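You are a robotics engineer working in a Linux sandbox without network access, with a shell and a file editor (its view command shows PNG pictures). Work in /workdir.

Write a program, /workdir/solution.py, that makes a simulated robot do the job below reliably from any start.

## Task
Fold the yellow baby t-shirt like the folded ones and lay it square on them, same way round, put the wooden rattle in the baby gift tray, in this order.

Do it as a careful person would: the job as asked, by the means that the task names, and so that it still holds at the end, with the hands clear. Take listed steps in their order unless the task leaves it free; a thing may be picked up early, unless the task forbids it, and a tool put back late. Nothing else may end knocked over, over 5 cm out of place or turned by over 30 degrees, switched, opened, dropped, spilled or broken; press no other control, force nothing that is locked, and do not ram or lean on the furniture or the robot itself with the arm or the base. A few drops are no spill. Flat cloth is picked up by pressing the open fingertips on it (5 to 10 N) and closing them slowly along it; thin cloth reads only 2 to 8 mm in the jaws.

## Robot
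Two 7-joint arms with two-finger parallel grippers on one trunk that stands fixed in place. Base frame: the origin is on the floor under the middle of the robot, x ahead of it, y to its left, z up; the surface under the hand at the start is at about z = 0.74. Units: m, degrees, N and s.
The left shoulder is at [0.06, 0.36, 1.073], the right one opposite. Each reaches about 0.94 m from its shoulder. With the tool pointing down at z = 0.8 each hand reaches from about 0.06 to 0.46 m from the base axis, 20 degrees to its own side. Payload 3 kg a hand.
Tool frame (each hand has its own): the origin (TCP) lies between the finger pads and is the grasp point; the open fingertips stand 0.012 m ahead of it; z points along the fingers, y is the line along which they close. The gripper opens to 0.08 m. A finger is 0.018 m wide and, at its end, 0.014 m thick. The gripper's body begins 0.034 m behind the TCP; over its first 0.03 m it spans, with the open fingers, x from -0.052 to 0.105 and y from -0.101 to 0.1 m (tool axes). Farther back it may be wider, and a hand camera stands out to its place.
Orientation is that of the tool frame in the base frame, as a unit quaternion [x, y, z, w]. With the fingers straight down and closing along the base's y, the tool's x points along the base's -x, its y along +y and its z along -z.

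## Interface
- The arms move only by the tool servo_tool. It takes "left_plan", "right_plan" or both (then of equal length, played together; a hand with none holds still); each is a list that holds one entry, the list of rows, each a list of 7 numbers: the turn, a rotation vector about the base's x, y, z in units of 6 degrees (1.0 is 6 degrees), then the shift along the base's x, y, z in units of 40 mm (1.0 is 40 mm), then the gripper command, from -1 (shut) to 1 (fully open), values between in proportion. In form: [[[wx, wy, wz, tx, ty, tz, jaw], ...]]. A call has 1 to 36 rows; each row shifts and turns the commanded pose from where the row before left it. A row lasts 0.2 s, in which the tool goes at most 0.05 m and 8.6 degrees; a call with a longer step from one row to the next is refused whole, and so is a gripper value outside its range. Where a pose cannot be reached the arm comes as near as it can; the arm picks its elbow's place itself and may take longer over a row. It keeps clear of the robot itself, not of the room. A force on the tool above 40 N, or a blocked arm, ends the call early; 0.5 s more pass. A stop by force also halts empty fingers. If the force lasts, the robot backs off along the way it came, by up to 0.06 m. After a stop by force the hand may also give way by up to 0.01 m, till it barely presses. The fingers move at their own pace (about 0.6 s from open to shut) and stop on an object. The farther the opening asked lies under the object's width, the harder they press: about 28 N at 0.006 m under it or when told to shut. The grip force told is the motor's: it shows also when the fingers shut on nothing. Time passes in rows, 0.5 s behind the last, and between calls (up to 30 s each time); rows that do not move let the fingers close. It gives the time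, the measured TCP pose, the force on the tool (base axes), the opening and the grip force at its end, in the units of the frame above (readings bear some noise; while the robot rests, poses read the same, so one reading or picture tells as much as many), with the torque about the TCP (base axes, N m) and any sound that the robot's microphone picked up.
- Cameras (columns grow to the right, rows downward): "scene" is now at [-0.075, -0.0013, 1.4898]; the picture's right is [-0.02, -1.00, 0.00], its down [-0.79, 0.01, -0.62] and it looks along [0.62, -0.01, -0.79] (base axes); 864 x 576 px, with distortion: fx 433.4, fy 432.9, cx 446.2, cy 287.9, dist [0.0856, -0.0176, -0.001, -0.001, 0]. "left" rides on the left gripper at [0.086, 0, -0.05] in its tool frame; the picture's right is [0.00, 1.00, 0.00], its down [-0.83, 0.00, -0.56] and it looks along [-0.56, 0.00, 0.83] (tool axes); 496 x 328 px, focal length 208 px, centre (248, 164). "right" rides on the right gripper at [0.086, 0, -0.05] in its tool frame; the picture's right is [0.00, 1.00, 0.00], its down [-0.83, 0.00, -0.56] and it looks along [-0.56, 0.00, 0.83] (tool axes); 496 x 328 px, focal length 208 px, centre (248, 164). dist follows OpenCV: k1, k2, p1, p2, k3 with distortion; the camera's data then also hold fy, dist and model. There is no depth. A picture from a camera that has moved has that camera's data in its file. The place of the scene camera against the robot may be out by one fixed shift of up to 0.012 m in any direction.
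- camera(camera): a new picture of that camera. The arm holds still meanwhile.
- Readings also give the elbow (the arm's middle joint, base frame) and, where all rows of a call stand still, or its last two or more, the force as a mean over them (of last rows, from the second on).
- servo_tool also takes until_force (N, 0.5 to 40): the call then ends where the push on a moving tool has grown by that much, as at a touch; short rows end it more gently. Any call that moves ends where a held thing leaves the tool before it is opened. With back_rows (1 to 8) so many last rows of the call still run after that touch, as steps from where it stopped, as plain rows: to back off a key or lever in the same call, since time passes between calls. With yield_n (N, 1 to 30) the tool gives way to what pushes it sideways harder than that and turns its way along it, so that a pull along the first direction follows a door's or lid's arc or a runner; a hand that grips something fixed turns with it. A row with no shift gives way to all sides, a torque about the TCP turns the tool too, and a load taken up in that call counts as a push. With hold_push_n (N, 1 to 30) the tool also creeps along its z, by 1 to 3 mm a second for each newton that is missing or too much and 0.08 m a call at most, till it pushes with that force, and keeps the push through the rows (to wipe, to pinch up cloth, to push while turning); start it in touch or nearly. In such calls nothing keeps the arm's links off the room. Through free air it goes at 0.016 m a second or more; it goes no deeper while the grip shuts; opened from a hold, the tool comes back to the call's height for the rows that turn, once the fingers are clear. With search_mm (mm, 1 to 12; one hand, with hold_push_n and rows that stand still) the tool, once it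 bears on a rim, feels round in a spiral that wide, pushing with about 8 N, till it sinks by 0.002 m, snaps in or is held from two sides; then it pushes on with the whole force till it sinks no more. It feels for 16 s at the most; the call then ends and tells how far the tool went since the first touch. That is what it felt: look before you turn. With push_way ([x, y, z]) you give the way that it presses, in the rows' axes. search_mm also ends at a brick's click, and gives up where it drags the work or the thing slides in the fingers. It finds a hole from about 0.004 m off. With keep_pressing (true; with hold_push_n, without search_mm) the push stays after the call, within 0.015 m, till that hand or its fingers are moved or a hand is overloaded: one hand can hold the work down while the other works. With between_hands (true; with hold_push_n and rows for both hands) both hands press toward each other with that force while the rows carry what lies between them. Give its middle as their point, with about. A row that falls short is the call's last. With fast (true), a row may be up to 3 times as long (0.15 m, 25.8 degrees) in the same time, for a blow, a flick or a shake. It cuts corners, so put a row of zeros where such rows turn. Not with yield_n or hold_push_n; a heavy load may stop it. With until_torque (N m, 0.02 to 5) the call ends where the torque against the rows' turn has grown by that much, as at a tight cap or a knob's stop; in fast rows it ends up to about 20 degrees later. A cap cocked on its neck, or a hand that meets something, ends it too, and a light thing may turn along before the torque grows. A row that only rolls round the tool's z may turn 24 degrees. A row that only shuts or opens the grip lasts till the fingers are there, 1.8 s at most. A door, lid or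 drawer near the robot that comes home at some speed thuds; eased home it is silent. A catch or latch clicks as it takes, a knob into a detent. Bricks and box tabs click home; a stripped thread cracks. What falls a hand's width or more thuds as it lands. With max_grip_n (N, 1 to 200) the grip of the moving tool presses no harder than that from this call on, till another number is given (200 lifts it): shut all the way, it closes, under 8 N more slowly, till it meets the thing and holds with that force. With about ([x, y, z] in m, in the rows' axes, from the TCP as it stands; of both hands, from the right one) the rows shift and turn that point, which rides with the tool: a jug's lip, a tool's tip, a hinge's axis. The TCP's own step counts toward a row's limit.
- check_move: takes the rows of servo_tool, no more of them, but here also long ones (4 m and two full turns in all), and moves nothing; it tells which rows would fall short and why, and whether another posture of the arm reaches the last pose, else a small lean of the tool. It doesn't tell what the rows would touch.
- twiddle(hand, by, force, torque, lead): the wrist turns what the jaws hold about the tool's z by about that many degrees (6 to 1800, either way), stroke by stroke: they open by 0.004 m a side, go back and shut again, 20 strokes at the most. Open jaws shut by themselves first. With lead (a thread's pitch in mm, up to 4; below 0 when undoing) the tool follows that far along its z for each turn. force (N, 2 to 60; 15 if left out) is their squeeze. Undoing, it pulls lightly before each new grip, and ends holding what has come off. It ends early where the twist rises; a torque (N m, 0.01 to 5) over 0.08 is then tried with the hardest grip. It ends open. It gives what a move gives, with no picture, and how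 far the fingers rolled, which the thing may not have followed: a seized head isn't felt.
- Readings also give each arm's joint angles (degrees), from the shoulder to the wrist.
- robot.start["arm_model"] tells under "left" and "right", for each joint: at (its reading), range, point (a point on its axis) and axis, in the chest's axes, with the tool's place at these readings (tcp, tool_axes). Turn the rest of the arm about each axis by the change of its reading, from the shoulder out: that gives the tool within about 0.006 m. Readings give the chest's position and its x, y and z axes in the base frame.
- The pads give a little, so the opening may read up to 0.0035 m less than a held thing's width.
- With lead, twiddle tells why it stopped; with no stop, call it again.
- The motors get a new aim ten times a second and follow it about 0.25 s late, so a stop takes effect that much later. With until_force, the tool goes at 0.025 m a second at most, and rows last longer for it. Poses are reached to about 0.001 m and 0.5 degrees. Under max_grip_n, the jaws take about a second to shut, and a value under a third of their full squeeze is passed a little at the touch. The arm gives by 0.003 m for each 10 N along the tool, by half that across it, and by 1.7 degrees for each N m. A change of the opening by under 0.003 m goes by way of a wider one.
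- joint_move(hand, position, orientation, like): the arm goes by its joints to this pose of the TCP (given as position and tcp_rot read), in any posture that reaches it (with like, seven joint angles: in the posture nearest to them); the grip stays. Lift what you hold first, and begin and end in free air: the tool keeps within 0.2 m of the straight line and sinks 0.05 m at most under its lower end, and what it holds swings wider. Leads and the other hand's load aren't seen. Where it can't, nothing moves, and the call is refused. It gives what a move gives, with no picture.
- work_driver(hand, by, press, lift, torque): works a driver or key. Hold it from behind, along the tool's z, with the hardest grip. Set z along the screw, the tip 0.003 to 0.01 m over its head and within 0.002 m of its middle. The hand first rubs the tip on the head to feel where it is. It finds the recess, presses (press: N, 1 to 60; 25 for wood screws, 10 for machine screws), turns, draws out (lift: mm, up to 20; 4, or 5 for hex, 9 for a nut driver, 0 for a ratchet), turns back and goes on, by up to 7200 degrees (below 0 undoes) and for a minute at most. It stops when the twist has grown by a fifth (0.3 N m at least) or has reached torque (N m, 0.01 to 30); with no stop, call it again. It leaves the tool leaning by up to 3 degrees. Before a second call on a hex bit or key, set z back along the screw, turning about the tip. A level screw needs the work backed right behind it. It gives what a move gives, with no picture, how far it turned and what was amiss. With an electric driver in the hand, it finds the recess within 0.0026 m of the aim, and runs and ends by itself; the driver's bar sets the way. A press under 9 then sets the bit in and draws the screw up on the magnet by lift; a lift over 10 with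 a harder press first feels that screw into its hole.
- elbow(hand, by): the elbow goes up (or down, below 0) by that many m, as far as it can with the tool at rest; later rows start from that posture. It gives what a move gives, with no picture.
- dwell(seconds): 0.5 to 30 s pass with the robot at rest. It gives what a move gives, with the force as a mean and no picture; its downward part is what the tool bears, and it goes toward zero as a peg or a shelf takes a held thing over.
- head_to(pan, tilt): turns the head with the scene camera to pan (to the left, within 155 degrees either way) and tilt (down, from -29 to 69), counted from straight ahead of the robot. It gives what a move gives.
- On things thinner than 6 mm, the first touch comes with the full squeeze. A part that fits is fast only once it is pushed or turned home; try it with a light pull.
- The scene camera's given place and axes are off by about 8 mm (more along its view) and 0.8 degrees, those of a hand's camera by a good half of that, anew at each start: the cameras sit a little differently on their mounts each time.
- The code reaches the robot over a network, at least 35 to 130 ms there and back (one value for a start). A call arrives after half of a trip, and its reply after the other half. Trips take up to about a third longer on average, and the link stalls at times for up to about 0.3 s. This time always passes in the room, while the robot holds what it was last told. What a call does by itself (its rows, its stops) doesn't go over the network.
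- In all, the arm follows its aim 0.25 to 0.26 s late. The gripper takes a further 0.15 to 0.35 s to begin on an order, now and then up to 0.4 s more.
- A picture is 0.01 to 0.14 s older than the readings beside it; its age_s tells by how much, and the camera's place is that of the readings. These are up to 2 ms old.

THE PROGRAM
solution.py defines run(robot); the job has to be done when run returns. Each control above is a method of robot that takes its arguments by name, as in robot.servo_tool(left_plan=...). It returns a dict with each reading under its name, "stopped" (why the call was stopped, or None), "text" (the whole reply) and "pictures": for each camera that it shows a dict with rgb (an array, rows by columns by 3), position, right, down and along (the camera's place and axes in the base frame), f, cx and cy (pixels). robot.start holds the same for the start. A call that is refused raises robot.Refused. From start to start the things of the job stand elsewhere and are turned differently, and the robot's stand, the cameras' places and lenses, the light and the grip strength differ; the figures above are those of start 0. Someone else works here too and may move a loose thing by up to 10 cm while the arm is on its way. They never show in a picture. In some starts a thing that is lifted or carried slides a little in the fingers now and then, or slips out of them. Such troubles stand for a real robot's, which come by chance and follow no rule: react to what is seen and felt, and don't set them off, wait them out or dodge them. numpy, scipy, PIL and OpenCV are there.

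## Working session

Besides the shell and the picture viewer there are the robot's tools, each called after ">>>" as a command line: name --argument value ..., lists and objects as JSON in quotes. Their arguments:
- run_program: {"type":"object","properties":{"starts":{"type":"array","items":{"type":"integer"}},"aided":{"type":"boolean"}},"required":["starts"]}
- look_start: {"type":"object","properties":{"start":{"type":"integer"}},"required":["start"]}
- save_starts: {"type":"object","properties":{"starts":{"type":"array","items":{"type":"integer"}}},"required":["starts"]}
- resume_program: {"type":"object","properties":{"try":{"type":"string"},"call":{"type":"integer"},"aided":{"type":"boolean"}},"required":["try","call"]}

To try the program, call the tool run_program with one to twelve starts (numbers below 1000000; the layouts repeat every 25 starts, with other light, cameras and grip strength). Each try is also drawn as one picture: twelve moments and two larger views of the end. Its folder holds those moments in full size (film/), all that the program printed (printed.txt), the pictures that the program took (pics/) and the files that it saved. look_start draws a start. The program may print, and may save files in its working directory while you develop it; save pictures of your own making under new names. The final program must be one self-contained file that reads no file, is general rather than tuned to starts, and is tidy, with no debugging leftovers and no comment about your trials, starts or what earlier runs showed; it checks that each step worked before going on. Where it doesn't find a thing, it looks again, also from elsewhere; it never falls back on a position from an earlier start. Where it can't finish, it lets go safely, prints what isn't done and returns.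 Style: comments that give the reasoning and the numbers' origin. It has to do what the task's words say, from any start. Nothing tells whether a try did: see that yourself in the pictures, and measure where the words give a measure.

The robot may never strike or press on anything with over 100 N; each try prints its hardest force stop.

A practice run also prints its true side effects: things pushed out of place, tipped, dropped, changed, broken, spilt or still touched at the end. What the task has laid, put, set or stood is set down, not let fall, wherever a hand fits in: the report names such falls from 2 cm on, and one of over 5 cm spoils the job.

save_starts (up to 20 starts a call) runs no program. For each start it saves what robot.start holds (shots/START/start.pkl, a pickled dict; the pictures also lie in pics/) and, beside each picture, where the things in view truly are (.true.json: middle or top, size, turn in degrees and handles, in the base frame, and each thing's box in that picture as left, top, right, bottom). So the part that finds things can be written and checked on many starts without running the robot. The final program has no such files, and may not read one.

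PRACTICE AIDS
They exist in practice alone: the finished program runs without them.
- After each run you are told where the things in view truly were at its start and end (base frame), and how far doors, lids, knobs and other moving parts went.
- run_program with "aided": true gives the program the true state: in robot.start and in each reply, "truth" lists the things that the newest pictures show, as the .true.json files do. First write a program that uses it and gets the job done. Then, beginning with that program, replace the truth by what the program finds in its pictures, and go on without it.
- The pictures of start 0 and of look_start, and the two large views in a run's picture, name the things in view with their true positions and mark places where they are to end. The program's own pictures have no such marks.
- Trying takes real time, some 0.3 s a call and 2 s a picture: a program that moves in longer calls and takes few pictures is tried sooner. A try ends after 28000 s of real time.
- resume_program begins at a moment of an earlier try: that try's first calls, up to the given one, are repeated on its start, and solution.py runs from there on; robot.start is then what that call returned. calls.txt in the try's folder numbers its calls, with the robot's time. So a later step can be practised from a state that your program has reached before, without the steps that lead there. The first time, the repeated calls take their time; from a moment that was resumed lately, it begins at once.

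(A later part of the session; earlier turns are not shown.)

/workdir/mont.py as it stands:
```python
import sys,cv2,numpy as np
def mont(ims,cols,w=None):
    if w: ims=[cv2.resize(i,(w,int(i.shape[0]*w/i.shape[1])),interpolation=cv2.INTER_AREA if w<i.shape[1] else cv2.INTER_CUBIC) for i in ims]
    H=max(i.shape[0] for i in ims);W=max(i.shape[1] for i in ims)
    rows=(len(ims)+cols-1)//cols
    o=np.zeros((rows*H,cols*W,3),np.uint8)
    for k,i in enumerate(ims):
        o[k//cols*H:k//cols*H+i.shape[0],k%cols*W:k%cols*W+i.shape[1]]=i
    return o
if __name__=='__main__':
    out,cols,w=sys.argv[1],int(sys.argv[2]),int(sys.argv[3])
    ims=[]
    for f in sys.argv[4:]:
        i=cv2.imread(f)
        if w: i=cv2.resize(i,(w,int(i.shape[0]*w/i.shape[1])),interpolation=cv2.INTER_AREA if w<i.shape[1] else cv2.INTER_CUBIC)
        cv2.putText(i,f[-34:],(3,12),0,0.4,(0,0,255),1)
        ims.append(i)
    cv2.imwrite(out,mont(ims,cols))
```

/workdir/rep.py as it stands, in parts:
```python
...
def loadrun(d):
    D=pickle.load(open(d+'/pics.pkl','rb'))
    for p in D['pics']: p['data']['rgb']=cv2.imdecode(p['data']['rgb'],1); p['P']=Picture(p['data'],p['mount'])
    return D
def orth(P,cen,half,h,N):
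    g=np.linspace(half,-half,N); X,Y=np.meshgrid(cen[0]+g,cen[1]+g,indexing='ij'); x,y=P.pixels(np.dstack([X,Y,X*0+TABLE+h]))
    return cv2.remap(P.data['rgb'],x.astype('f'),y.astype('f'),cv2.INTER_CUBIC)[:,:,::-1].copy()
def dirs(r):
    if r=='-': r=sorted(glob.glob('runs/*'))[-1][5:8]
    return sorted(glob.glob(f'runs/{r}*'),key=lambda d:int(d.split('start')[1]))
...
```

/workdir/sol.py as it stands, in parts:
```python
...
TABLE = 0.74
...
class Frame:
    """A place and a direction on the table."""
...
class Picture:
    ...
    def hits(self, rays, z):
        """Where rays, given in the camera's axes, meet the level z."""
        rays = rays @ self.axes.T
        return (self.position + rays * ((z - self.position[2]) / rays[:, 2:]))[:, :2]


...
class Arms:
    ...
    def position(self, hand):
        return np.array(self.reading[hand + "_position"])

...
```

```bash
cd /workdir && cat src/b_see.py
```

```text
# -------------------------------------------------------------------------------- seeing

class Picture:
    """A picture with its camera's pose; mount is a small turn and shift in the camera's axes."""

    def __init__(self, data, mount=np.zeros(6)):
        self.data = data
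        axes = np.column_stack([data["right"], data["down"], data["along"]])
        self.axes = axes @ Rotation.from_rotvec(mount[:3]).as_matrix()
        self.position = np.asarray(data["position"]) + axes @ mount[3:]

    def pixels(self, points):
        seen = (points - self.position) @ self.axes
        depth = np.maximum(seen[..., 2], 1e-3)
        x, y = seen[..., 0] / depth, seen[..., 1] / depth
        if self.data.get("dist") is not None:
            k1, k2, p1, p2, k3 = self.data["dist"]
            r2 = np.minimum(x * x + y * y, 3.0)     # the polynomial only holds inside the picture
            gain = 1 + r2 * (k1 + r2 * (k2 + r2 * k3))
            x, y = (x * gain + 2 * p1 * x * y + p2 * (r2 + 2 * x * x),
                    y * gain + 2 * p2 * x * y + p1 * (r2 + 2 * y * y))
        return self.data["cx"] + self.data["f"] * x, self.data["cy"] + self.data.get("fy", self.data["f"]) * y

    def hits(self, rays, z):
        """Where rays, given in the camera's axes, meet the level z."""
        rays = rays @ self.axes.T
        return (self.position + rays * ((z - self.position[2]) / rays[:, 2:]))[:, :2]


class Map:
    """A picture redrawn as a plan of the level that lies `height` over the table.

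    Rows run along x and columns along y. Colours are logarithms of ratios to the table's own
    colour in the same picture, which takes out the light and the camera's cast.
    """

    def __init__(self, picture, height, middle, half, cell=0.001, wood=None):
        self.picture, self.cell = picture, cell
        half = np.broadcast_to(half, 2)
        self.corner = np.asarray(middle[:2]) - half
        self.points = self.world(np.moveaxis(np.indices((2 * half / cell).astype(int)), 0, -1))
        rgb, self.valid = self.sample(self.points, TABLE + height)
        if wood is None:        # most of what lies in reach before the robot is bare table
            colours, seen = self.sample(np.moveaxis(np.mgrid[0.38:0.95:0.01, -0.5:0.4:0.01], 0, -1), TABLE)
            if seen.sum() < 100:
                raise Trouble("the table is not in the picture")
            wood = np.median(colours[seen], axis=0)
        self.wood = wood
        red, green, blue = np.moveaxis(np.log((rgb + 4) / (wood + 4)), -1, 0)
        self.redness, self.yellowness, self.brightness = (
            np.where(self.valid, layer, 0).astype(np.float32) for layer in (red - green, green - blue, green))

    def sample(self, points, z):
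        x, y = self.picture.pixels(np.dstack([points, np.full(points.shape[:2], z)]))
        image = np.asarray(self.picture.data["rgb"], np.float32)
        valid = (x >= 0) & (x <= image.shape[1] - 1) & (y >= 0) & (y <= image.shape[0] - 1)
        return cv2.remap(image, x.astype(np.float32), y.astype(np.float32), cv2.INTER_LINEAR), valid

    def world(self, cells):
        return self.corner + np.asarray(cells) * self.cell

    def read(self, layer, points):
        cells = np.moveaxis((np.asarray(points) - self.corner) / self.cell, -1, 0)
        return ndimage.map_coordinates(np.asarray(layer, np.float32), cells, order=1)

    def blur(self, layer, size):
        return cv2.GaussianBlur(layer, (0, 0), size / self.cell)

    def morph(self, mask, operation, size):
        kernel = cv2.getStructuringElement(cv2.MORPH_ELLIPSE, (2 * round(size / self.cell / 2) + 1,) * 2)
        return cv2.morphologyEx(mask.astype(np.uint8), operation, kernel) > 0

    def fill(self, polygon):
        cells = np.round((polygon - self.corner) / self.cell)[:, ::-1].astype(np.int32)
        return cv2.fillPoly(np.zeros(self.valid.shape, np.uint8), [cells], 1) > 0

    def area(self, mask):
        return mask.sum() * self.cell ** 2

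    def largest(self, mask, weight=None):
        labels, count = ndimage.label(mask)
        if not count:
            return mask
        sizes = ndimage.sum(mask if weight is None else weight, labels, range(1, count + 1))
        return ndimage.binary_fill_holes(labels == 1 + np.argmax(sizes))

    def patches(self, mask, least, most):
        labels, count = ndimage.label(ndimage.binary_fill_holes(mask))
        return [labels == label for label in range(1, count + 1) if least < self.area(labels == label) < most]

    def outline(self, mask):
        contours, _ = cv2.findContours(mask.astype(np.uint8), cv2.RETR_EXTERNAL, cv2.CHAIN_APPROX_NONE)
        points = self.world(max(contours, key=len)[:, 0, ::-1])
        return along(ndimage.gaussian_filter1d(points, 1.5, axis=0, mode="wrap"), spacing=0.001)

    def yellow(self):
        """The shirt is 0.32 yellower than the table, no redder and much brighter; pale wood
        is at most 0.2 yellower, and redder."""
        yellowness, redness = self.blur(self.yellowness, 0.001), self.blur(self.redness, 0.002)
        mask = (yellowness - 1.5 * np.maximum(redness, 0) > 0.18) & (redness > -0.17) & (self.brightness > -0.6)
        mask = self.morph(self.morph(mask, cv2.MORPH_OPEN, 0.004), cv2.MORPH_CLOSE, 0.006)
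        return self.largest(mask, (yellowness > 0.25) & (self.brightness > 0))


class Cloth:
    """The yellow shirt as a map shows it."""

    def __init__(self, plan, mask=None):
        self.plan, self.mask = plan, plan.yellow() if mask is None else mask
        self.area = plan.area(self.mask)
        if self.area < 0.008:       # even in a heap it covers three times as much
            raise Trouble("the yellow shirt is not in view")
        self.points = plan.points[self.mask]
        self.outline = plan.outline(self.mask)
        self.middle = (self.outline.min(0) + self.outline.max(0)) / 2

    def covers(self, polygon):
        return float(self.mask[self.plan.fill(polygon)].mean())

    def outside(self, polygon, margin):
        """The area of cloth that lies more than the margin outside the polygon."""
        return self.plan.area(self.mask & ~self.plan.morph(self.plan.fill(polygon), cv2.MORPH_DILATE, 2 * margin))

    def edge(self, frame, width=0.016):
        """How far the cloth runs on along the frame's u, in a lane as wide as a finger."""
        steps = np.arange(0, 0.4, 0.001)
        lanes = np.stack(np.meshgrid(steps, np.linspace(-width / 2, width / 2, 9)), -1)
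        return float(np.median(steps[np.argmax(self.plan.read(self.mask, frame.world(lanes)) < 0.5, axis=1)]))

    def flower(self):
        """The middle of the white print on the front (0.06 across), or None."""
        inner = self.plan.morph(self.mask, cv2.MORPH_ERODE, 0.008)
        white = self.plan.largest(inner & (self.plan.blur(self.plan.yellowness, 0.002) < 0)
                                  & (self.plan.brightness > np.median(self.plan.brightness[self.mask])))
        return self.plan.points[white].mean(0) if self.plan.area(white) > 0.0008 else None


def fit_mount(pictures):
    """Finds how a hand camera sits on its mount, from pictures taken at one spot with the hand
    turned: only the true mount puts each detail at the same place in all of them."""
    first = Picture(pictures[0])
    level = TABLE + 0.015       # details lie between the table and the top of the things on it
    plans = [Map(Picture(data), level - TABLE, first.position + [0.08, 0, 0], (0.2, 0.3), 0.002) for data in pictures]
    greys = [np.clip(128 + 200 * (plan.blur(plan.brightness, 0.002) - plan.blur(plan.brightness, 0.02)), 0, 255)
             .astype(np.uint8) for plan in plans]
    pairs = []
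    for other in range(1, len(plans)):
        both = plans[0].morph(plans[0].valid & plans[other].valid, cv2.MORPH_ERODE, 0.06)
        start = cv2.goodFeaturesToTrack(greys[0], 200, 0.02, 6, mask=both.astype(np.uint8), blockSize=7)
        if start is None:
            continue
        end, found, _ = cv2.calcOpticalFlowPyrLK(greys[0], greys[other], start, None, winSize=(17, 17), maxLevel=2)
        back, _, _ = cv2.calcOpticalFlowPyrLK(greys[other], greys[0], end, None, winSize=(17, 17), maxLevel=2)
        good = ((found > 0) & (np.linalg.norm(back - start, axis=2) < 0.3)
                & (np.linalg.norm(end - start, axis=2) < 10))[:, 0]
        pairs.append([(pictures[k], (np.column_stack([plans[k].world(cells[good, 0, ::-1]), np.full(good.sum(), level)])
                                     - plans[k].picture.position) @ plans[k].picture.axes)
                      for k, cells in ((0, start), (other, end))])
    spread = np.array([0.008] * 3 + [0.004] * 3)    # the mounts' stated error, in rad and m

    def misfit(scaled):
        gaps = [Picture(a, scaled * spread).hits(rays_a, level) - Picture(b, scaled * spread).hits(rays_b, level)
                for (a, rays_a), (b, rays_b) in pairs]
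        return np.concatenate([gap.ravel() / 0.001 for gap in gaps] + [scaled])

    rough = least_squares(misfit, np.zeros(6), loss="soft_l1").x
    return least_squares(misfit, rough, loss="cauchy").x * spread


def find_stack(plan):
    """The frame of the top folded shirt, which is 0.28 less red than the table and brighter."""
    green = (plan.blur(plan.redness, 0.0015) < -0.16) & (plan.brightness > -0.15) & (np.abs(plan.yellowness) < 0.2)
    model, fits = along(whole(STACK_HALF)), []
    for mask in plan.patches(plan.morph(green, cv2.MORPH_OPEN, 0.012), *np.multiply((0.6, 1.25), STACK_LENGTH * STACK_WIDTH)):
        middle, outline = plan.points[mask].mean(0), plan.outline(mask)
        # Its print sits off the middle, away from the collar.
        white = plan.largest(plan.morph(mask, cv2.MORPH_ERODE, 0.02) & ~green, plan.brightness)
        angles = [heading(middle - plan.points[white].mean(0))] if plan.area(white) > 0.0005 else range(0, 360, 30)
        fits += [fit_outline(model, outline, Frame(middle, angle)) for angle in angles]
    frame, share = max(fits, key=lambda fit: fit[1], default=(None, 0))
    if share < 0.6:
        raise Trouble("the folded shirts are not in view")
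    return frame


def find_tray(plan, stack):
    """The frame of the tray round the stack: its rim shows as a thin bright line."""
    ridge = np.clip(plan.blur(plan.brightness, 0.0015) - plan.blur(plan.brightness, 0.006), -0.15, 0.15)
    u, v = TRAY_LENGTH / 2 - 0.003, TRAY_WIDTH / 2 - 0.003      # the middle of the rim
    rim = along(box(-u, u, -v, v), spacing=0.008)
    shifts = np.mgrid[-0.08:0.0801:0.002, -0.026:0.0261:0.002].reshape(2, -1).T
    fits = []
    for turn in np.arange(-8, 8.1, 1.0):
        frame = stack.shifted(0, 0, turn)
        scores = plan.read(ridge, frame.world(rim + shifts[:, None])).mean(1)
        fits.append((scores.max(), frame.shifted(*shifts[scores.argmax()])))
    score, frame = max(fits, key=lambda fit: fit[0])
    if score < 0.03:
        raise Trouble("the tray is not in view")
    return frame


def find_rattle(plan):
    """The rattle's frame: the ball's middle, with u along the handle. The band round the ball
    is 0.26 redder and 0.29 less yellow than the table; roses are bluer, red paint is darker."""
    redness, yellowness = plan.blur(plan.redness, 0.0015), plan.blur(plan.yellowness, 0.0015)
    pink = ((redness > 0.08) & (redness < 0.45) & (redness - yellowness > 0.25) & (redness + yellowness > -0.2)
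            & (yellowness < -0.05) & (plan.brightness > -0.35))
    wood = np.clip(plan.brightness + 2 * plan.redness + np.maximum(plan.yellowness, 0), -0.3, 0.9)
    grid = np.mgrid[-0.032:0.098:0.002, -0.031:0.032:0.002].reshape(2, -1).T
    depth = np.minimum(np.linalg.norm(grid, axis=1) - BALL_RADIUS - 0.002, np.hypot(
        grid[:, 0] - np.clip(grid[:, 0], 0, HANDLE_END - HANDLE_RADIUS), grid[:, 1]) - HANDLE_RADIUS)
    grid, depth = grid[depth < 0.008], depth[depth < 0.008]
    parts = [np.where(depth < 0, 1 / np.sum(part & (depth < 0)), -1 / np.sum(part & (depth >= 0))) * part
             for part in (grid[:, 0] < 0.028, grid[:, 0] >= 0.028)]

    def contrasts(frame):
        # The handle slopes down to the table, so the map shows its end nearer to the camera.
        points, eye = frame.world(grid), plan.picture.position
        sunk = (BALL_RADIUS - HANDLE_RADIUS) * np.maximum(grid[:, :1], 0) / HANDLE_END
        return np.array(parts) @ plan.read(wood, points + (eye[:2] - points) * sunk / (eye[2] - TABLE))

    fits = []
    for band in plan.patches(plan.morph(pink, cv2.MORPH_CLOSE, 0.008), 0.00008, 0.0015):    # about 0.04 by 0.012
        frame = max((Frame(plan.points[band].mean(0), angle) for angle in range(0, 360, 5)),
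                    key=lambda f: contrasts(f).sum())
        for step in (0.004, 0.004, 0.002, 0.002, 0.002, 0.001, 0.001, 0.001):
            frame = max((frame.shifted(u * step, v * step, turn * step * 1000) for u in (-1, 0, 1)
                         for v in (-1, 0, 1) for turn in (-1, 0, 1)), key=lambda f: contrasts(f).sum())
        fits.append((contrasts(frame).min(), frame))
    score, frame = max(fits, key=lambda fit: fit[0], default=(0, None))
    if score < 0.15:
        raise Trouble("the rattle is not in view")
    return frame


Corner = namedtuple("Corner", "origin angle inward")


def far_corners(cloth):
    """Pairs of sharp corners of a heap, those far apart first. Each corner is a frame on the spot
    to pinch, whose v runs along the corner's straighter edge."""
    outline = cloth.outline
    ahead, behind = (unit(np.roll(outline, shift, 0) - outline) for shift in (-14, 14))
    inward = unit(ahead + behind)
    bend = 180 - np.degrees(np.arccos(np.clip(np.sum(ahead * behind, 1), -1, 1)))
    bend *= cloth.plan.read(cloth.mask, outline + 0.006 * inward) > 0.5
    corners = []
    for k in np.flatnonzero((bend == ndimage.maximum_filter1d(bend, 31, mode="wrap")) & (bend > 20)):
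        edges = []
        for way in (1, -1):
            run = outline[(k + way * np.arange(5, 50)) % len(outline)]
            _, spread, axes = np.linalg.svd(run - run.mean(0), full_matrices=False)
            yaw = wrap(heading(axes[0]) + 90, 0, 180)
            edges.append((spread[1] / spread[0] + abs(yaw) / 900, yaw))     # of equals, the lesser turn
        corners.append((Corner(outline[k] + 0.018 * inward[k], min(edges)[1], heading(inward[k])), min(bend[k], 75)))
    pairs = [(np.linalg.norm(a.origin - b.origin) + 0.0008 * (bend_a + bend_b), a, b)
             for a, bend_a in corners for b, bend_b in corners if a.origin[1] > b.origin[1]]
    return [{"left": a, "right": b} for _, a, b in sorted(pairs, key=lambda pair: -pair[0])]


def find_hem(cloth):
    """The shirt's frame as its hem gives it, or None: a straight edge of the body's width
    between two square corners."""
    u, v = SHIRT_LENGTH, SHIRT_HALF_WIDTH
    model = along([(u - 0.08, v), (u, v), (u, -v), (u - 0.08, -v)], closed=False, spacing=0.004)
    fits = []
    for angle in range(0, 360, 20):
        frame = Frame(cloth.points.mean(0), angle)
        frame, share = fit_outline(model, cloth.outline, frame.shifted(cloth.edge(frame, 0.1) - u))
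        if cloth.covers(frame.world(box(u - 0.08, u, -v, v))) > 0.85:
            fits.append((share, frame))
    share, frame = max(fits, key=lambda fit: fit[0], default=(0, None))
    return frame if share > 0.7 else None


def fit_shirt(cloth, frame, shape):
    """The frame in which the shape fits the cloth best, near a given one, and the share that fits."""
    model = along(shape)
    middle = frame.local(cloth.points.mean(0))
    return max((fit_outline(model, cloth.outline, frame.shifted(*middle, turn).shifted(*-model.mean(0)))
                for turn in (-15, 0, 15)), key=lambda fit: fit[1])


def find_sleeve(cloth, frame, side):
    """A sleeve's frame (the middle of its cuff, u pointing out of it), and whether it lies open.
    Over 0.95 of an open sleeve's outline fits, and at most 0.85 of one that is folded over."""
    model = along(np.array(OPEN_HALF[len(COLLAR):-1] + [(0.22, SHIRT_HALF_WIDTH)]) * (1, side), closed=False)
    own, share = fit_outline(model, cloth.outline, frame)
    cuff = np.subtract(SLEEVE_HEEL, SLEEVE_TIP)
    is_open = share > 0.91
    return (own if is_open else frame).shifted(*(SLEEVE_TIP + cuff / 2) * (1, side), side * (90 + heading(cuff))), is_open


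def choose_bench(plan, cloth, tray):
    """Where to lay the shirt out, collar towards the robot: on bare table, with room for the
    hands beside the sleeves, and with the hem in reach of both arms."""
    yellowness, redness, brightness = (plan.blur(layer, 0.006) for layer in (plan.yellowness, plan.redness, plan.brightness))
    shirt = plan.morph(cloth.mask, cv2.MORPH_DILATE, 0.05)
    # The floor is 0.24 less yellow than the table; the table's near edge runs across the view.
    floor = np.median(yellowness[:, np.abs(plan.points[0, :, 1]) < 0.25], axis=1) < -0.1
    near_edge = plan.points[floor & (plan.points[:, 0, 0] < cloth.middle[0]), 0, 0].max(initial=plan.corner[0]) + 0.015
    things = (np.abs(yellowness) > 0.16) | (np.abs(redness) > 0.14) | (np.abs(brightness - plan.blur(brightness, 0.03)) > 0.3)
    things &= ~shirt & (plan.points[..., 0] > near_edge + 0.1)
    things |= plan.fill(tray.world(box(-TRAY_LENGTH / 2, TRAY_LENGTH / 2, -TRAY_WIDTH / 2, TRAY_WIDTH / 2)))
    room = (ndimage.distance_transform_edt(~things) - ndimage.distance_transform_edt(things)) * plan.cell
    room = room.astype(np.float32)
    outline = along(whole(OPEN_HALF), spacing=0.01)
    footprint = np.vstack([outline, outline * (1, 0.6), outline * (1, 0.2)])
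    hands = np.array([(0.17, 0.265), (0.17, -0.265)])       # the grippers' outer ends, pinching the cuffs

    def cost(frame):
        stretch = max(overreach(hand, frame.at(SHIRT_LENGTH, SIDE[hand] * FOLD_AT, 0.015), pointing(frame.angle - 90 * SIDE[hand], 15)) for hand in HANDS)
        cramp = 0.29 - min(np.linalg.norm(frame.origin - SHOULDER[hand][:2]) for hand in HANDS)
        lacks = (2 * (0.03 - plan.read(room, frame.world(footprint)).min()),
                 -plan.read(room, frame.world(hands)).min(),
                 2 * (near_edge + 0.025 - frame.origin[0]),
                 stretch + 0.01, 2 * cramp)
        return sum(max(lack, 0) ** 2 for lack in lacks) + (frame.angle / 1200) ** 2 + ((frame.origin[0] - 0.36) / 8) ** 2 + (frame.origin[1] / 40) ** 2

    best = min((Frame((x, y), 0) for x in np.arange(0.26, 0.46, 0.04) for y in np.arange(-0.4, 0.41, 0.02)), key=cost)
    for step in (0.02, 0.01, 0.01, 0.01, 0.005, 0.005):
        best = min((best.shifted(u * step, v * step, turn * step * 300) for u in (-1, 0, 1)
                    for v in (-1, 0, 1) for turn in (-1, 0, 1)), key=cost)
    if plan.read(room, best.world(footprint)).min() < 0:
        raise Trouble("there is no room on the table to fold the shirt")
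    return best
```

```bash
cd /workdir && cat src/z_dev.py x.py mk.sh ed.py res.py sm.py rep.py raw.py lg.sh; cat exp.py | head -80
```

```text
# ======== development wrapper
import pickle, time, traceback, functools
np.set_printoptions(precision=3, suppress=True, linewidth=200)
_LOG = open('log.txt', 'w'); _PICS = []; _STK = []
def log(*a): print(*a, file=_LOG); _LOG.flush()
Frame.__repr__ = lambda s: 'F(%.3f,%.3f,%.1f)' % (*s.origin, s.angle)
_call = Arms.call; _N = [0]
def call(s, control, **k):
    r = _call(s, control, **k); _N[0] += 1
    for l in r['text'].split('\n'):
        if not l.startswith(('left_', 'right_', 'time', 'chest', 'head pan', 'taken', 'left joints', 'right joints', 'stops so far', 'stopped in')) and 'as was asked' not in l: log('  TXT', _N[0], l[:300])
    if control == 'camera':
        _PICS.append(dict(n=_N[0], cam=k['camera'], tag='/'.join(_STK), data=r['pictures'][k['camera']], truth=r.get('truth'), mount=_J[0].mounts[k['camera']]))
        for t in r.get('truth') or []:
            if 'own_corners' in t and k['camera'] != 'scene' and _J[0].bench and not {'spread', 'see_stack', 'rattle'} & set(_STK):
                f = _J[0].stack if t['centre'][2] > 0.78 else _J[0].bench
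                log('  true', _N[0], *['(%d,%d,%d)' % (*np.round(1000 * f.local(p)), round(1000 * (p[2] - TABLE))) for p in t['own_corners'] + [t['neck']]], 'top', round(t['top_z'] - TABLE, 3), t['lies_open'])
    elif 'left_position' in r:
        log('   .', _N[0], 't', r['time'], '/'.join(_STK[-2:]), *[f"| {h[0]} {np.array(r[h+'_position'])} F{r[h+'_wrist_force']} w{r[h+'_grip_width']} g{r[h+'_grasp_force']} q{np.round(r[h+'_joint angles']).astype(int).tolist()}" for h in HANDS if h + '_plan' in k])
    return r
Arms.call = call; _J = []
_init = Job.__init__
def init(s, robot): _init(s, robot); _J.append(s)
Job.__init__ = init
_tinit = Trouble.__init__
def tinit(s, *a): Exception.__init__(s, *a); log('TROUBLE', _N[0], '/'.join(_STK), *a)
Trouble.__init__ = tinit
def traced(name, f):
    def g(s, *a, **k):
        _STK.append(name)
        if name not in ('pinch', 'see_shirt', 'lies_open', 'see_stack'): log('>', _N[0], name, *[x for x in a if isinstance(x, (Frame, str))])
        try:
            r = f(s, *a, **k)
            if name == 'survey': log('  bench', s.bench, 'stack', s.stack, 'tray', s.tray)
            if name == 'short_sleeves': log('  open', r, getattr(s, 'cover', ''))
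            return r
        finally:
            _STK.pop()
            if name == 'pinch': log('  pinched', _N[0], *[(h[0], s.arms.position(h).round(4).tolist()[2], s.arms.width(h), s.arms.reading[h + '_grasp_force']) for h in a[0]])
    return g
for _n in 'survey pinch spread turn_over short_sleeves brush_out see_shirt see_stack fold_side fold_up carry rattle'.split():
    if hasattr(Job, _n): setattr(Job, _n, traced(_n, getattr(Job, _n)))
_fs = find_sleeve
def find_sleeve(c, f, side):
    r = _fs(c, f, side)
    if not r[1]: log('  sleeve short', _N[0], side, '/'.join(_STK))
    return r
_run = run
def run(robot):
    t0 = time.time()
    try: _run(robot)
    except Exception: log(*traceback.format_exc().strip().split('\n')[-4:])
    finally:
        log('END', _N[0], 'real', round(time.time() - t0))
        for p in _PICS: p['data'] = dict(p['data'], rgb=cv2.imencode('.png', np.asarray(p['data']['rgb']))[1])
        pickle.dump(dict(pics=_PICS, job={k: (v.origin, v.angle) if isinstance(v, Frame) else v for k, v in vars(_J[0]).items() if k in ('mounts', 'stack', 'tray', 'bench')}), open('pics.pkl', 'wb'))

_POS = {0: [0.5839, 0.2941, 1.0589, 0.5642, -0.2495, 0.9918], 1: [0.5522, 0.3072, 1.0206, 0.4974, -0.185, 1.0432], 2: [0.4542, 0.4466, 1.0268, 0.6174, -0.0373, 1.0915], 3: [0.6252, 0.1977, 1.0019, 0.4644, -0.2481, 1.0612], 4: [0.5452, 0.2665, 0.9951, 0.5938, -0.2263, 1.0321], 5: [0.642, 0.2162, 1.0693, 0.539, -0.3383, 1.0701], 6: [0.4783, 0.2045, 1.0335, 0.5759, -0.2809, 1.0718], 7: [0.6768, 0.1352, 1.0234, 0.5362, -0.3189, 1.093], 8: [0.5947, 0.3636, 1.0995, 0.6197, -0.1673, 1.0293], 9: [0.521, 0.2241, 1.0041, 0.4395, -0.2712, 1.01], 10: [0.6185, 0.2141, 1.0745, 0.5384, -0.2311, 1.078], 11: [0.6274, 0.2452, 0.9924, 0.5558, -0.3664, 1.0692], 12: [0.4707, 0.2654, 1.0227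, 0.6238, -0.2906, 1.0101], 13: [0.557, 0.2825, 1.0813, 0.5416, -0.1903, 1.089], 14: [0.59, 0.1693, 1.0405, 0.5239, -0.2635, 1.0433]}
def which_start(robot):
    p = np.append(robot.start['left_position'], robot.start['right_position'])
    return min(_POS, key=lambda n: np.abs(p - _POS[n]).sum())

_run0 = _run
def _run(robot):
    global FOLD_AT, FOLDED_HALF, BRUSH
    n = which_start(robot)
    FOLD_AT = 0.057 if n % 2 else 0.063
    FOLDED_HALF = COLLAR + [(0.015, FOLD_AT + 0.006), (SHIRT_LENGTH, FOLD_AT + 0.006)]
    BRUSH = n % 6 < 4
    log('VARIANT', FOLD_AT, BRUSH)
    _run0(robot)
cd /workdir; cat src/a_head.py src/b_see.py src/c_move.py src/d_job.py > sol.py; cat sol.py "$@" > solution.py; python3 -c "import ast;ast.parse(open('solution.py').read())"
def rep(f,*pairs):
    f='src/'+{'a':'a_head','b':'b_see','c':'c_move','d':'d_job','z':'z_dev'}[f]+'.py'; s=open(f).read()
    for a,b in zip(pairs[::2],pairs[1::2]):
        if isinstance(a,tuple):
            assert s.count(a[0])==1,(a[0],s.count(a[0])); i=s.index(a[0]); j=s.index(a[1],i+1) if a[1] else len(s); s=s[:i]+b+s[j:]
        else:
            assert s.count(a)==1,(a,s.count(a)); s=s.replace(a,b)
    open(f,'w').write(s)
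# usage: res.py runs,csv exp.py  -> solution.py that resumes at any camera call of those runs
import sys,os
from rep import *
S=[]
for r in sys.argv[1].split(','):
  for d in dirs(r):
    D=pickle.load(open(d+'/pics.pkl','rb')); j=D['job']
    st=dict(start=int(d.split('start')[1]),mounts={k:v.tolist() for k,v in j['mounts'].items()},**{k:(j[k][0].tolist(),j[k][1]) for k in ('stack','tray','bench')})
    st['keys']=[(p['n'],np.round(np.append(p['data']['position'],p['data']['along']),5).tolist()) for p in D['pics']]
    S.append(st)
open('_res.py','w').write('\n_STATES=%r\n'%S+'''
def _run(robot):
    job = Job(robot); cam, data = list(robot.start['pictures'].items())[0]; m = np.append(data['position'], data['along'])
    _, n, k = min((np.abs(m - key).sum(), n, k) for k, st in enumerate(_STATES) for n, key in st['keys']); st = _STATES[k]; _N[0] = n
    job.mounts = {k: np.array(v) for k, v in st['mounts'].items()}
    for k in ('stack', 'tray', 'bench'): setattr(job, k, Frame(*st[k]))
    for h in HANDS: job.arms.opening[h] = SHUT if job.arms.width(h) < 0.012 else job.arms.width(h) if job.arms.width(h) < 0.07 else OPEN
    exp(job, Picture(data, job.mounts[cam]), st['start'])
''')
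os.system('bash mk.sh src/z_dev.py _res.py '+sys.argv[2])
# compact summary of a run's logs
from rep import dirs
import sys,re,os
os.system('date')
for d in dirs(sys.argv[1] if len(sys.argv)>1 else '-'):
    L=open(d+'/log.txt').read().split('\n')
    print('==',d[5:],*[l for l in L if l.startswith(('VARIANT','END'))],open(d+'/printed.txt').read().strip()[:200])
    print('  pinch',*['%s:%s'%(l.split()[1],'/'.join('%.0f'%(float(w)*1e4) for w in re.findall(r"'[lr]', [\d.]+, ([-\d.e]+)",l))) for l in L if 'pinched' in l])
    s=[l.split()[2]+':'+l.split()[3] for l in L if 'sleeve short' in l]
    if s: print('  short',*sorted(set(s)))
    for l in L:
        if l.startswith(('TROUBLE','NOTE')) or 'Error' in l or 'TXT' in l: print('  ',l[:200])
    T=[l for l in L if l.startswith('  true')]
    for l in T[-int(sys.argv[2]) if len(sys.argv)>2 else -3:]: print(l)
import sys,glob,pickle,re
from sol import *
from mont import mont
def loadrun(d):
    D=pickle.load(open(d+'/pics.pkl','rb'))
    for p in D['pics']: p['data']['rgb']=cv2.imdecode(p['data']['rgb'],1); p['P']=Picture(p['data'],p['mount'])
    return D
def orth(P,cen,half,h,N):
    g=np.linspace(half,-half,N); X,Y=np.meshgrid(cen[0]+g,cen[1]+g,indexing='ij'); x,y=P.pixels(np.dstack([X,Y,X*0+TABLE+h]))
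    return cv2.remap(P.data['rgb'],x.astype('f'),y.astype('f'),cv2.INTER_CUBIC)[:,:,::-1].copy()
def dirs(r):
    if r=='-': r=sorted(glob.glob('runs/*'))[-1][5:8]
    return sorted(glob.glob(f'runs/{r}*'),key=lambda d:int(d.split('start')[1]))
if __name__=='__main__':
    import os; os.system("rm -f v/c.jpg")
    rows=[];N=int(sys.argv[2]) if len(sys.argv)>2 else 220
    pat=sys.argv[3] if len(sys.argv)>3 else None
    for d in dirs(sys.argv[1]):
        if len(sys.argv)>4 and d.split('start')[1] not in sys.argv[4].split(','): continue
        D=loadrun(d); ims=[]
        for p in D['pics']:
            P=p['P']
            if pat:
                if not re.search(pat,p['tag']+':'+p['cam']): continue
            elif p['cam']=='scene' or re.search('survey|spread|see_stack|pinch|rattle',p['tag']) or p['n']==22 or P.position[2]<1.05: continue
            if p['cam']=='scene': im=orth(P,Frame(*D['job']['bench']).world([0.17,0]),0.26,0.005,N)
            elif p['cam']=='left' and P.position[2]>1.05:
                st=Frame(*D['job']['stack']); c=st.world([-0.04,0]); im=orth(P,c,0.2,0.055,N)
                q=(c+0.2-st.world(box(-0.089,0.089,-0.0815,0.0815)))/0.4*(N-1)
                for a in q: cv2.circle(im,(int(a[1]+.5),int(a[0]+.5)),2,(0,0,255),-1)
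            else: im=orth(P,P.position[:2]*0.5+0.5*P.hits(np.array([[0,0,1.]]),TABLE)[0]-[0.035,0],0.22,0.008,N)
            im=np.clip(im*(110/np.median(im[...,1])),0,255).astype(np.uint8)
            cv2.putText(im,'%s #%d %s'%(d.split('start')[1],p['n'],p['tag'][-14:]),(2,12),0,0.4,(255,255,255),1); ims.append(im)
        C=1980//N
        if ims: rows.append(mont(ims,C))
    cv2.imwrite('v/c.jpg',np.vstack(rows))
# usage: raw.py dir[,dir] cell  -> zoomed crops around the yellow cloth of all pictures
from rep import *
ims=[];N=int(sys.argv[2]) if len(sys.argv)>2 else 380
pat=sys.argv[3] if len(sys.argv)>3 else '.'
for r in sys.argv[1].split(','):
  for d in dirs(r):
    D=loadrun(d)
    for p in D['pics']:
        if not re.search(pat,'%d %s:%s'%(p['n'],p['tag'],p['cam'])): continue
        t=[t for t in p['truth'] or [] if 'own_corners' in t]
        c=np.array(t[0]['centre']) if t else Frame(*D['job']['stack']).at(0,0,0.05)
        x,y=p['P'].pixels(c); s=p['data']['f']*0.16/np.linalg.norm(c-p['P'].position)
        M=np.array([[N/2/s,0,N/2-x*N/2/s],[0,N/2/s,N/2-y*N/2/s]])
        im=cv2.warpAffine(p['data']['rgb'],M,(N,N),flags=cv2.INTER_CUBIC)[:,:,::-1].copy()
        cv2.putText(im,'%s #%d'%(d[5:],p['n']),(2,12),0,0.4,(255,255,255),1); ims.append(im)
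cv2.imwrite('v/c.jpg',mont(ims,min(len(ims),1980//N)))
cd /workdir; date; r=${1:-$(ls runs | tail -1 | cut -c1-3)}; for d in $(ls -dv runs/${r}*); do echo "== $d: $(cat $d/printed.txt | head -5)"; grep -v '^   \.' $d/log.txt | grep -Ev "${EX:-survey|spread|^ +[~^]|File|self\.|^> }" | cut -c1-${CUT:-220}; done

def exp(job, pic, start):
    cloth = Cloth(Map(pic, 0.015, job.bench.world([0.09, 0]), 0.3))
    frame = Frame(cloth.points.mean(0), job.bench.angle).shifted(-0.08)
    job.see_stack = lambda: None
    job.carry(frame)
    job.from_above("left", job.stack.origin)
    job.arms.park(); job.picture("scene")
    job.tuck()
    job.from_above("left", job.stack.origin)
    job.arms.park(); job.picture("scene")
```

```bash
cd /workdir && python3 rep.py 036 280 'see_shirt' 0,1,5,8,10,11 && ls runs | tail -12
```

```text
034_start0
035_start0
036_start0
036_start1
036_start10
036_start11
036_start2
036_start3
036_start4
036_start5
036_start7
036_start8
```

View /workdir/v/c.jpg

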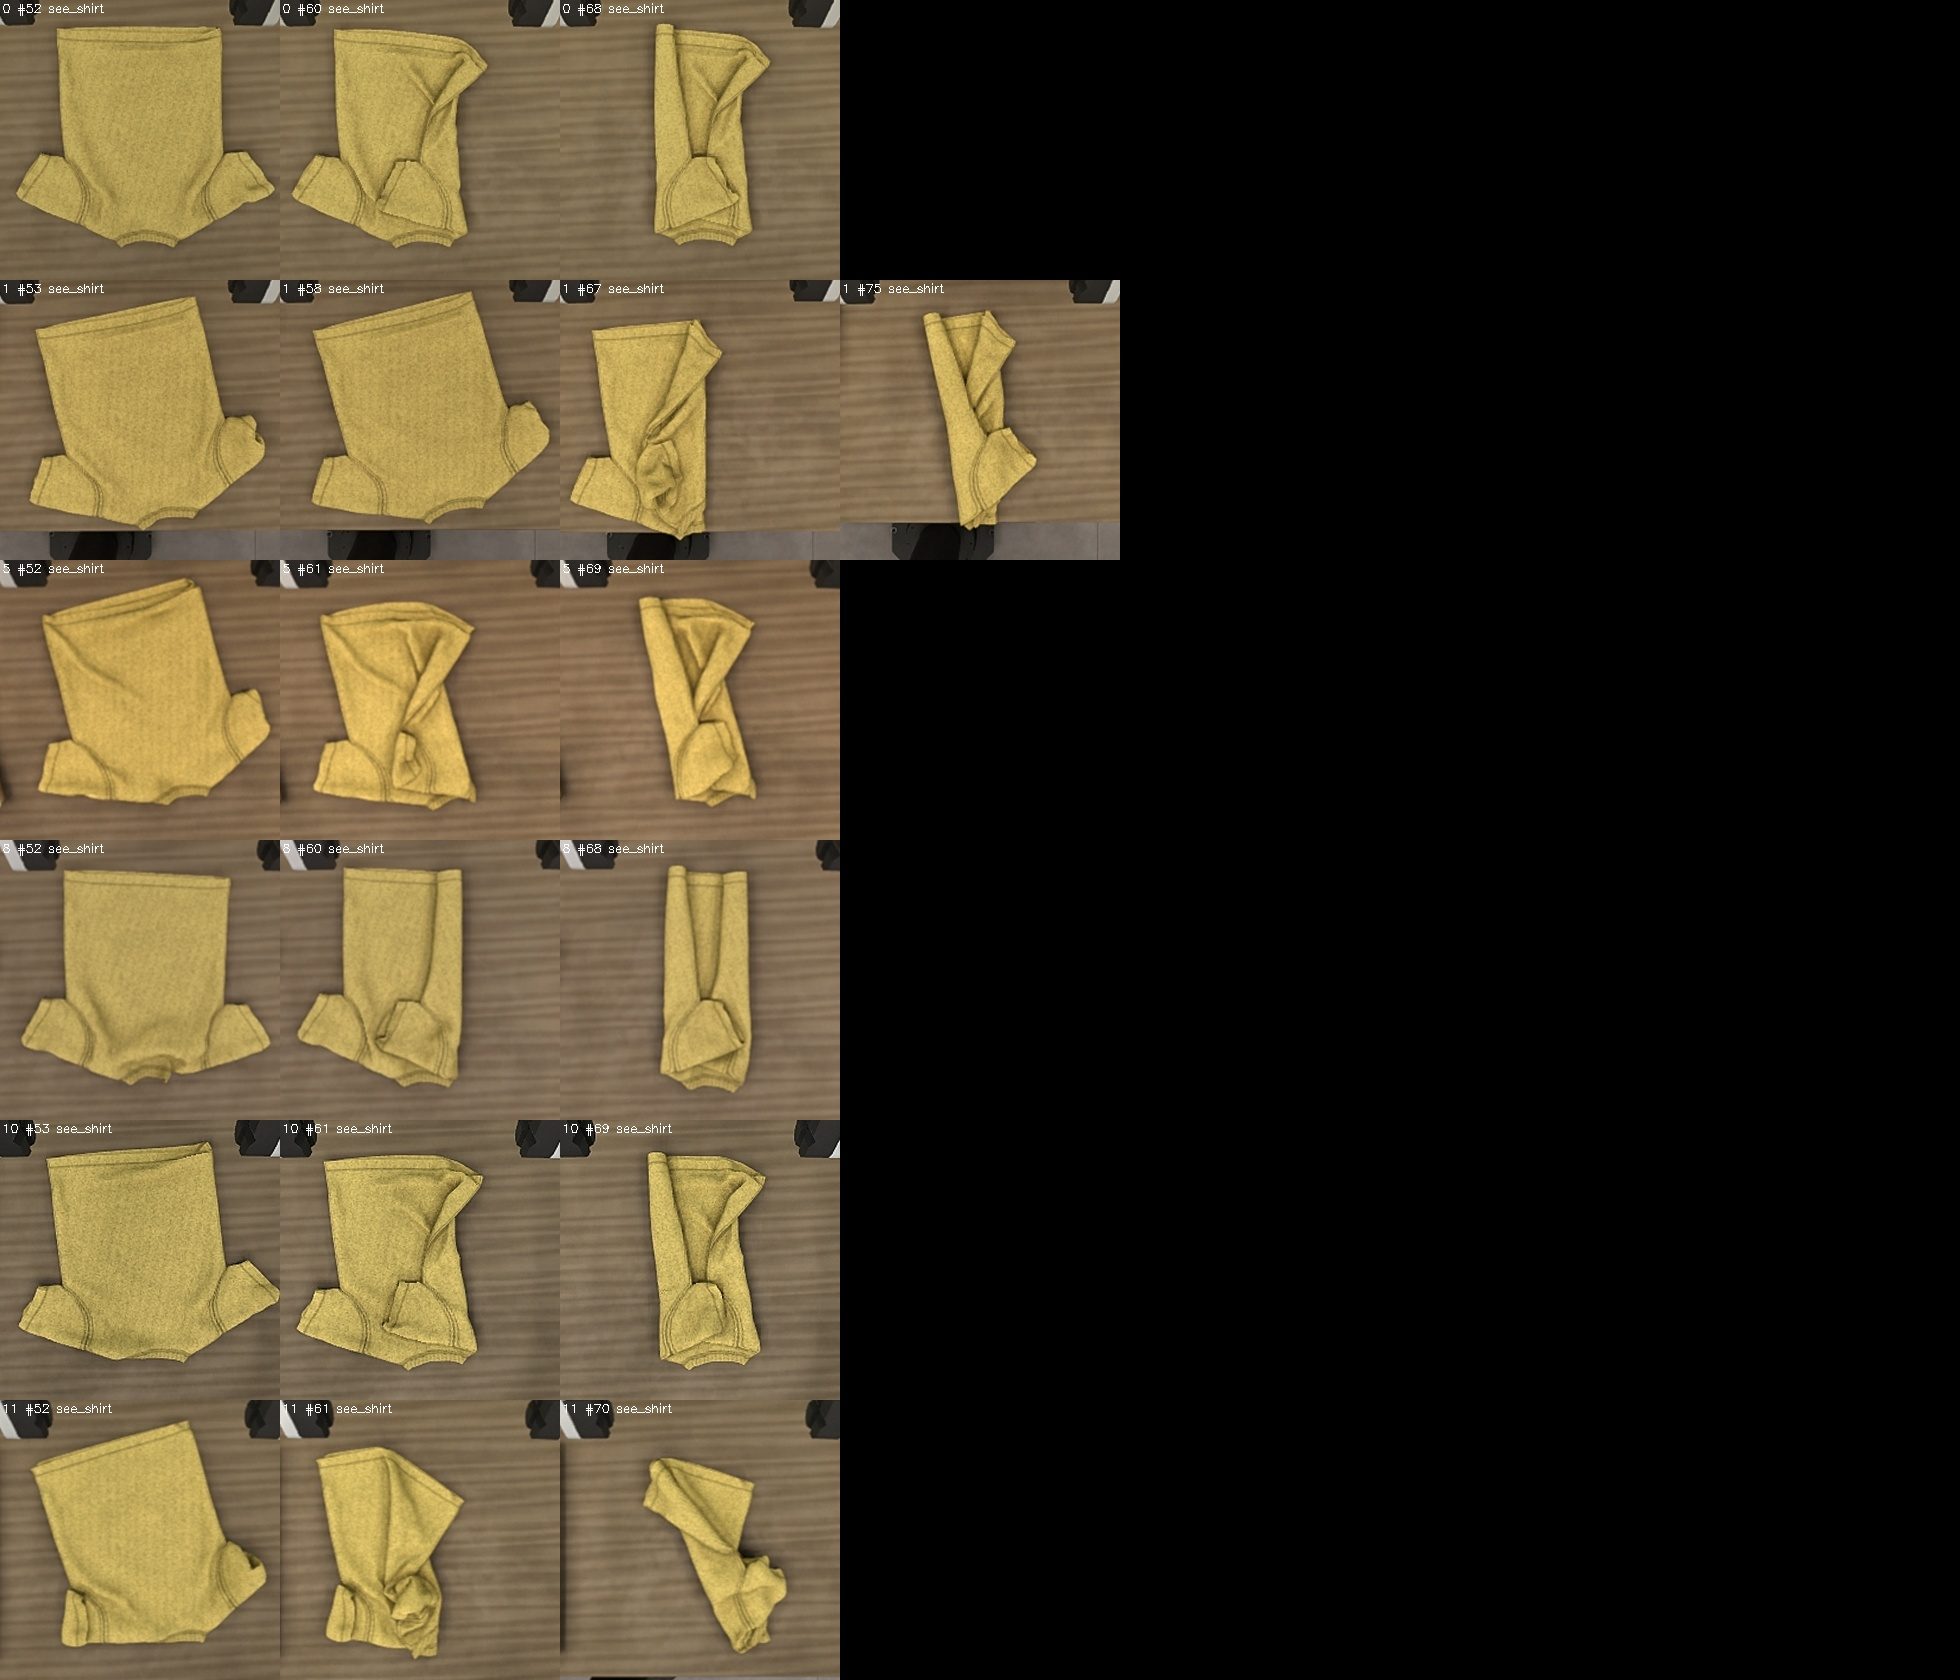

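View /workdir/start0/pics/000_scene.png

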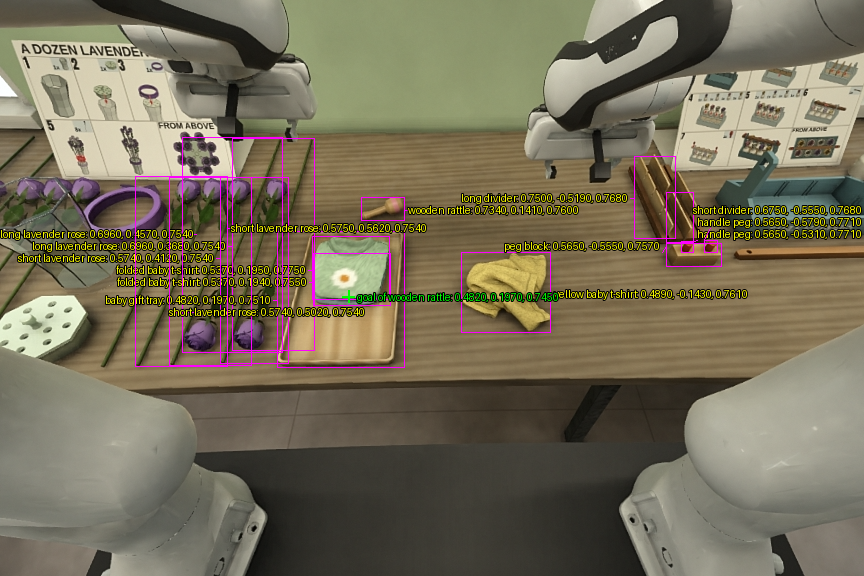

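```bash
cd /workdir && cat > t10.py <<'E'
from rep import *
ims=[];N=300
for d in dirs('036'):
    D=loadrun(d); k=0
    for p in D['pics']:
        if p['cam']=='right' and 22<=p['n']<=54 and 'spread' not in p['tag']:
            P=p['P']; im=orth(P,P.position[:2]*0.5+0.5*P.hits(np.array([[0,0,1.]]),TABLE)[0]-[0.035,0],0.23,0.008,N)
            im=np.clip(im*(110/np.median(im[...,1])),0,255).astype(np.uint8)
            cv2.putText(im,'%s #%d %s'%(d.split('start')[1],p['n'],Frame(*D['job']['bench']).origin.round(2).tolist()+[round(D['job']['bench'][1])]),(2,12),0,0.4,(255,255,255),1); ims.append(im)
cv2.imwrite('v/c.jpg',mont(ims,6))
E
python3 t10.py; grep -n "spread\|turn_over" runs/036_start5/log.txt | cut -c1-330
```

```text
14:> 22 spread
15:   . 23 t 26.2 spread | r [ 0.593 -0.096  1.052] F[-0.1, -0.1, 0.0] w0.0801 g0.1 q[14, 32, 10, 76, 8, 105, 24]
16:   . 25 t 28.0 spread | r [ 0.472 -0.096  1.051] F[0.0, 0.1, 0.2] w0.0801 g0.1 q[15, 10, 12, 107, 13, 93, 25]
17:   . 27 t 31.2 spread/pinch | l [0.446 0.083 0.924] F[0.7, -0.6, 0.3] w0.0397 g0.0 q[24, -1, 11, 147, 11, 27, -19] | r [ 0.557 -0.306  0.922] F[-0.7, 0.4, 0.6] w0.0402 g0.0 q[3, 8, 2, 132, 6, 48, 7]
18:   . 28 t 32.8 spread/pinch | l [ 0.472 -0.032  0.862] F[0.9, -0.1, -0.6] w0.0397 g0.1 q[32, 20, 11, 129, -1, 23, -2] | r [ 0.587 -0.185  0.863] F[0.4, 0.5, -0.7] w0.0402 g0.2 q[11, 22, 6, 121, 5, 43, 20]
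19:   . 29 t 34.2 spread/pinch | l [ 0.473 -0.034  0.776] F[0.1, -0.8, 0.0] w0.0397 g0.1 q[34, 33, 9, 126, -3, 14, -2] | r [ 0.586 -0.187  0.775] F[-0.8, -0.8, 0.2] w0.0402 g0.0 q[11, 33, 6, 120, 5, 33, 18]
20:   . 30 t 35.0 spread/pinch | l [ 0.473 -0.036  0.764] F[-0.3, -0.8, 1.0] w0.0396 g0.1 q[35, 34, 8, 126, -4, 12, 0] | r [ 0.586 -0.186  0.762] F[-0.5, 0.2, -0.2] w0.0402 g0.1 q[12, 35, 6, 120, 5, 32, 19]
21:   . 31 t 39.9 spread/pinch | l [ 0.476 -0.037  0.756] F[1.7, 2.2, 8.4] w0.0039 g8.6 q[35, 36, 7, 125, -4, 12, 0] | r [ 0.585 -0.184  0.755] F[-0.4, 1.0, 8.8] w0.0038 g9.2 q[12, 36, 6, 120, 5, 31, 18]
23:   . 32 t 45.1 spread | l [ 0.442 -0.138  1.097] F[0.0, 0.4, 0.0] w0.0035 g8.4 q[40, 13, 13, 98, 3, 69, 10] | r [ 0.516 -0.42   1.097] F[0.0, 0.6, 0.5] w0.004 g8.5 q[3, -17, -11, 133, 1, 62, 19]
24:   . 33 t 48.1 spread | l [ 0.429 -0.091  1.1  ] F[0.3, -3.1, 0.1] w0.0036 g13.5 q[37, 4, 12, 109, 4, 66, 7] | r [ 0.531 -0.466  1.099] F[-0.2, 2.9, -0.2] w0.0038 g13.6 q[1, -13, -14, 129, 2, 63, 15]
25:   . 34 t 52.7 spread | l [ 0.588 -0.055  0.769] F[-0.8, -1.4, -0.2] w0.0031 g14.0 q[30, 47, 8, 96, -2, 38, -4] | r [ 0.685 -0.416  0.77 ] F[-0.4, 1.1, 0.5] w0.0037 g14.0 q[3, 40, -8, 109, 20, 30, 7]
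26:   . 35 t 55.3 spread | l [ 0.587 -0.057  0.901] F[0.3, -0.1, 0.2] w0.0402 g0.0 q[29, 33, 10, 98, 0, 50, -4] | r [ 0.684 -0.417  0.901] F[-0.5, 0.0, 0.7] w0.0396 g0.1 q[5, 25, -12, 111, 14, 43, 12]
30:> 38 turn_over F(0.763,-0.176,-163.2)
31:   . 39 t 65.0 turn_over/pinch | l [ 0.384 -0.036  0.924] F[0.0, 0.6, 0.7] w0.0399 g0.1 q[32, 5, 18, 140, -3, 28, -20] | r [ 0.454 -0.499  0.923] F[-0.2, 0.0, 0.5] w0.0395 g0.0 q[0, -9, -20, 154, -3, 31, -125]
32:   . 40 t 66.6 turn_over/pinch | l [ 0.418 -0.161  0.861] F[-1.1, 0.5, -0.7] w0.0399 g0.1 q[41, 29, 14, 114, -15, 30, -7] | r [ 0.482 -0.379  0.863] F[-1.1, 0.2, 1.3] w0.0395 g0.1 q[9, 2, -11, 154, 4, 21, -113]
33:   . 41 t 68.1 turn_over/pinch | l [ 0.419 -0.159  0.777] F[0.5, 0.3, 0.2] w0.0399 g0.2 q[44, 39, 11, 112, -19, 23, -5] | r [ 0.484 -0.381  0.774] F[0.3, 0.3, -0.1] w0.0395 g0.1 q[3, 20, -3, 151, 16, 7, -123]
34:   . 42 t 69.0 turn_over/pinch | l [ 0.416 -0.159  0.764] F[0.4, 0.0, 0.3] w0.0399 g0.0 q[44, 41, 10, 112, -20, 21, -4] | r [ 0.483 -0.379  0.763] F[0.0, 0.8, 0.5] w0.0395 g0.0 q[3, 22, -3, 150, 16, 5, -122]
35:   . 43 t 73.2 turn_over/pinch | l [ 0.419 -0.162  0.755] F[-0.3, -0.4, 5.8] w0.0031 g9.3 q[44, 42, 10, 111, -20, 21, -4] | r [ 0.485 -0.378  0.754] F[1.7, 1.2, 9.1] w0.0035 g8.1 q[2, 24, -1, 150, 16, 4, -123]
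37:   . 44 t 74.4 turn_over | l [ 0.428 -0.153  0.795] F[0.3, -0.2, -0.1] w0.0026 g8.4 q[38, 38, 15, 112, -16, 25, -9] | r [ 0.493 -0.377  0.796] F[0.3, 0.0, 0.4] w0.0031 g8.2 q[10, 17, -10, 148, 10, 16, -117]
38:   . 45 t 78.7 turn_over | l [ 0.318 -0.203  1.104] F[0.2, 0.1, -0.5] w0.0026 g8.5 q[38, 9, 29, 105, -4, 61, -7] | r [ 0.378 -0.426  1.106] F[0.1, 0.6, -0.1] w0.0031 g7.9 q[6, -44, -15, 152, -11, 72, -106]
39:   . 46 t 83.9 turn_over | l [ 0.614 -0.121  0.766] F[-0.5, -0.8, -0.2] w0.0026 g7.4 q[27, 56, 16, 82, -16, 39, -27] | r [ 0.676 -0.347  0.765] F[-0.2, -0.1, -0.1] w0.0031 g7.3 q[12, 40, -10, 110, 13, 30, -113]
40:   . 47 t 85.3 turn_over | l [ 0.614 -0.121  0.766] F[0.1, -0.8, 0.0] w0.0201 g0.0 q[27, 56, 16, 82, -16, 39, -27] | r [ 0.676 -0.347  0.765] F[-0.1, 0.6, 0.3] w0.0205 g0.0 q[12, 40, -10, 110, 13, 30, -113]
41:   . 48 t 86.8 turn_over | l [ 0.659 -0.109  0.759] F[0.7, -0.1, 0.0] w0.0201 g0.0 q[26, 62, 16, 71, -15, 44, -32] | r [ 0.719 -0.337  0.761] F[-0.1, -0.7, 0.8] w0.0205 g0.1 q[12, 46, -10, 99, 12, 36, -110]
42:   . 49 t 89.0 turn_over | l [ 0.646 -0.114  0.9  ] F[0.4, 0.5, 0.8] w0.0201 g0.1 q[24, 46, 19, 78, -13, 53, -30] | r [ 0.705 -0.338  0.9  ] F[0.2, -0.2, 0.7] w0.0205 g0.1 q[15, 29, -14, 105, 9, 47, -109]
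```

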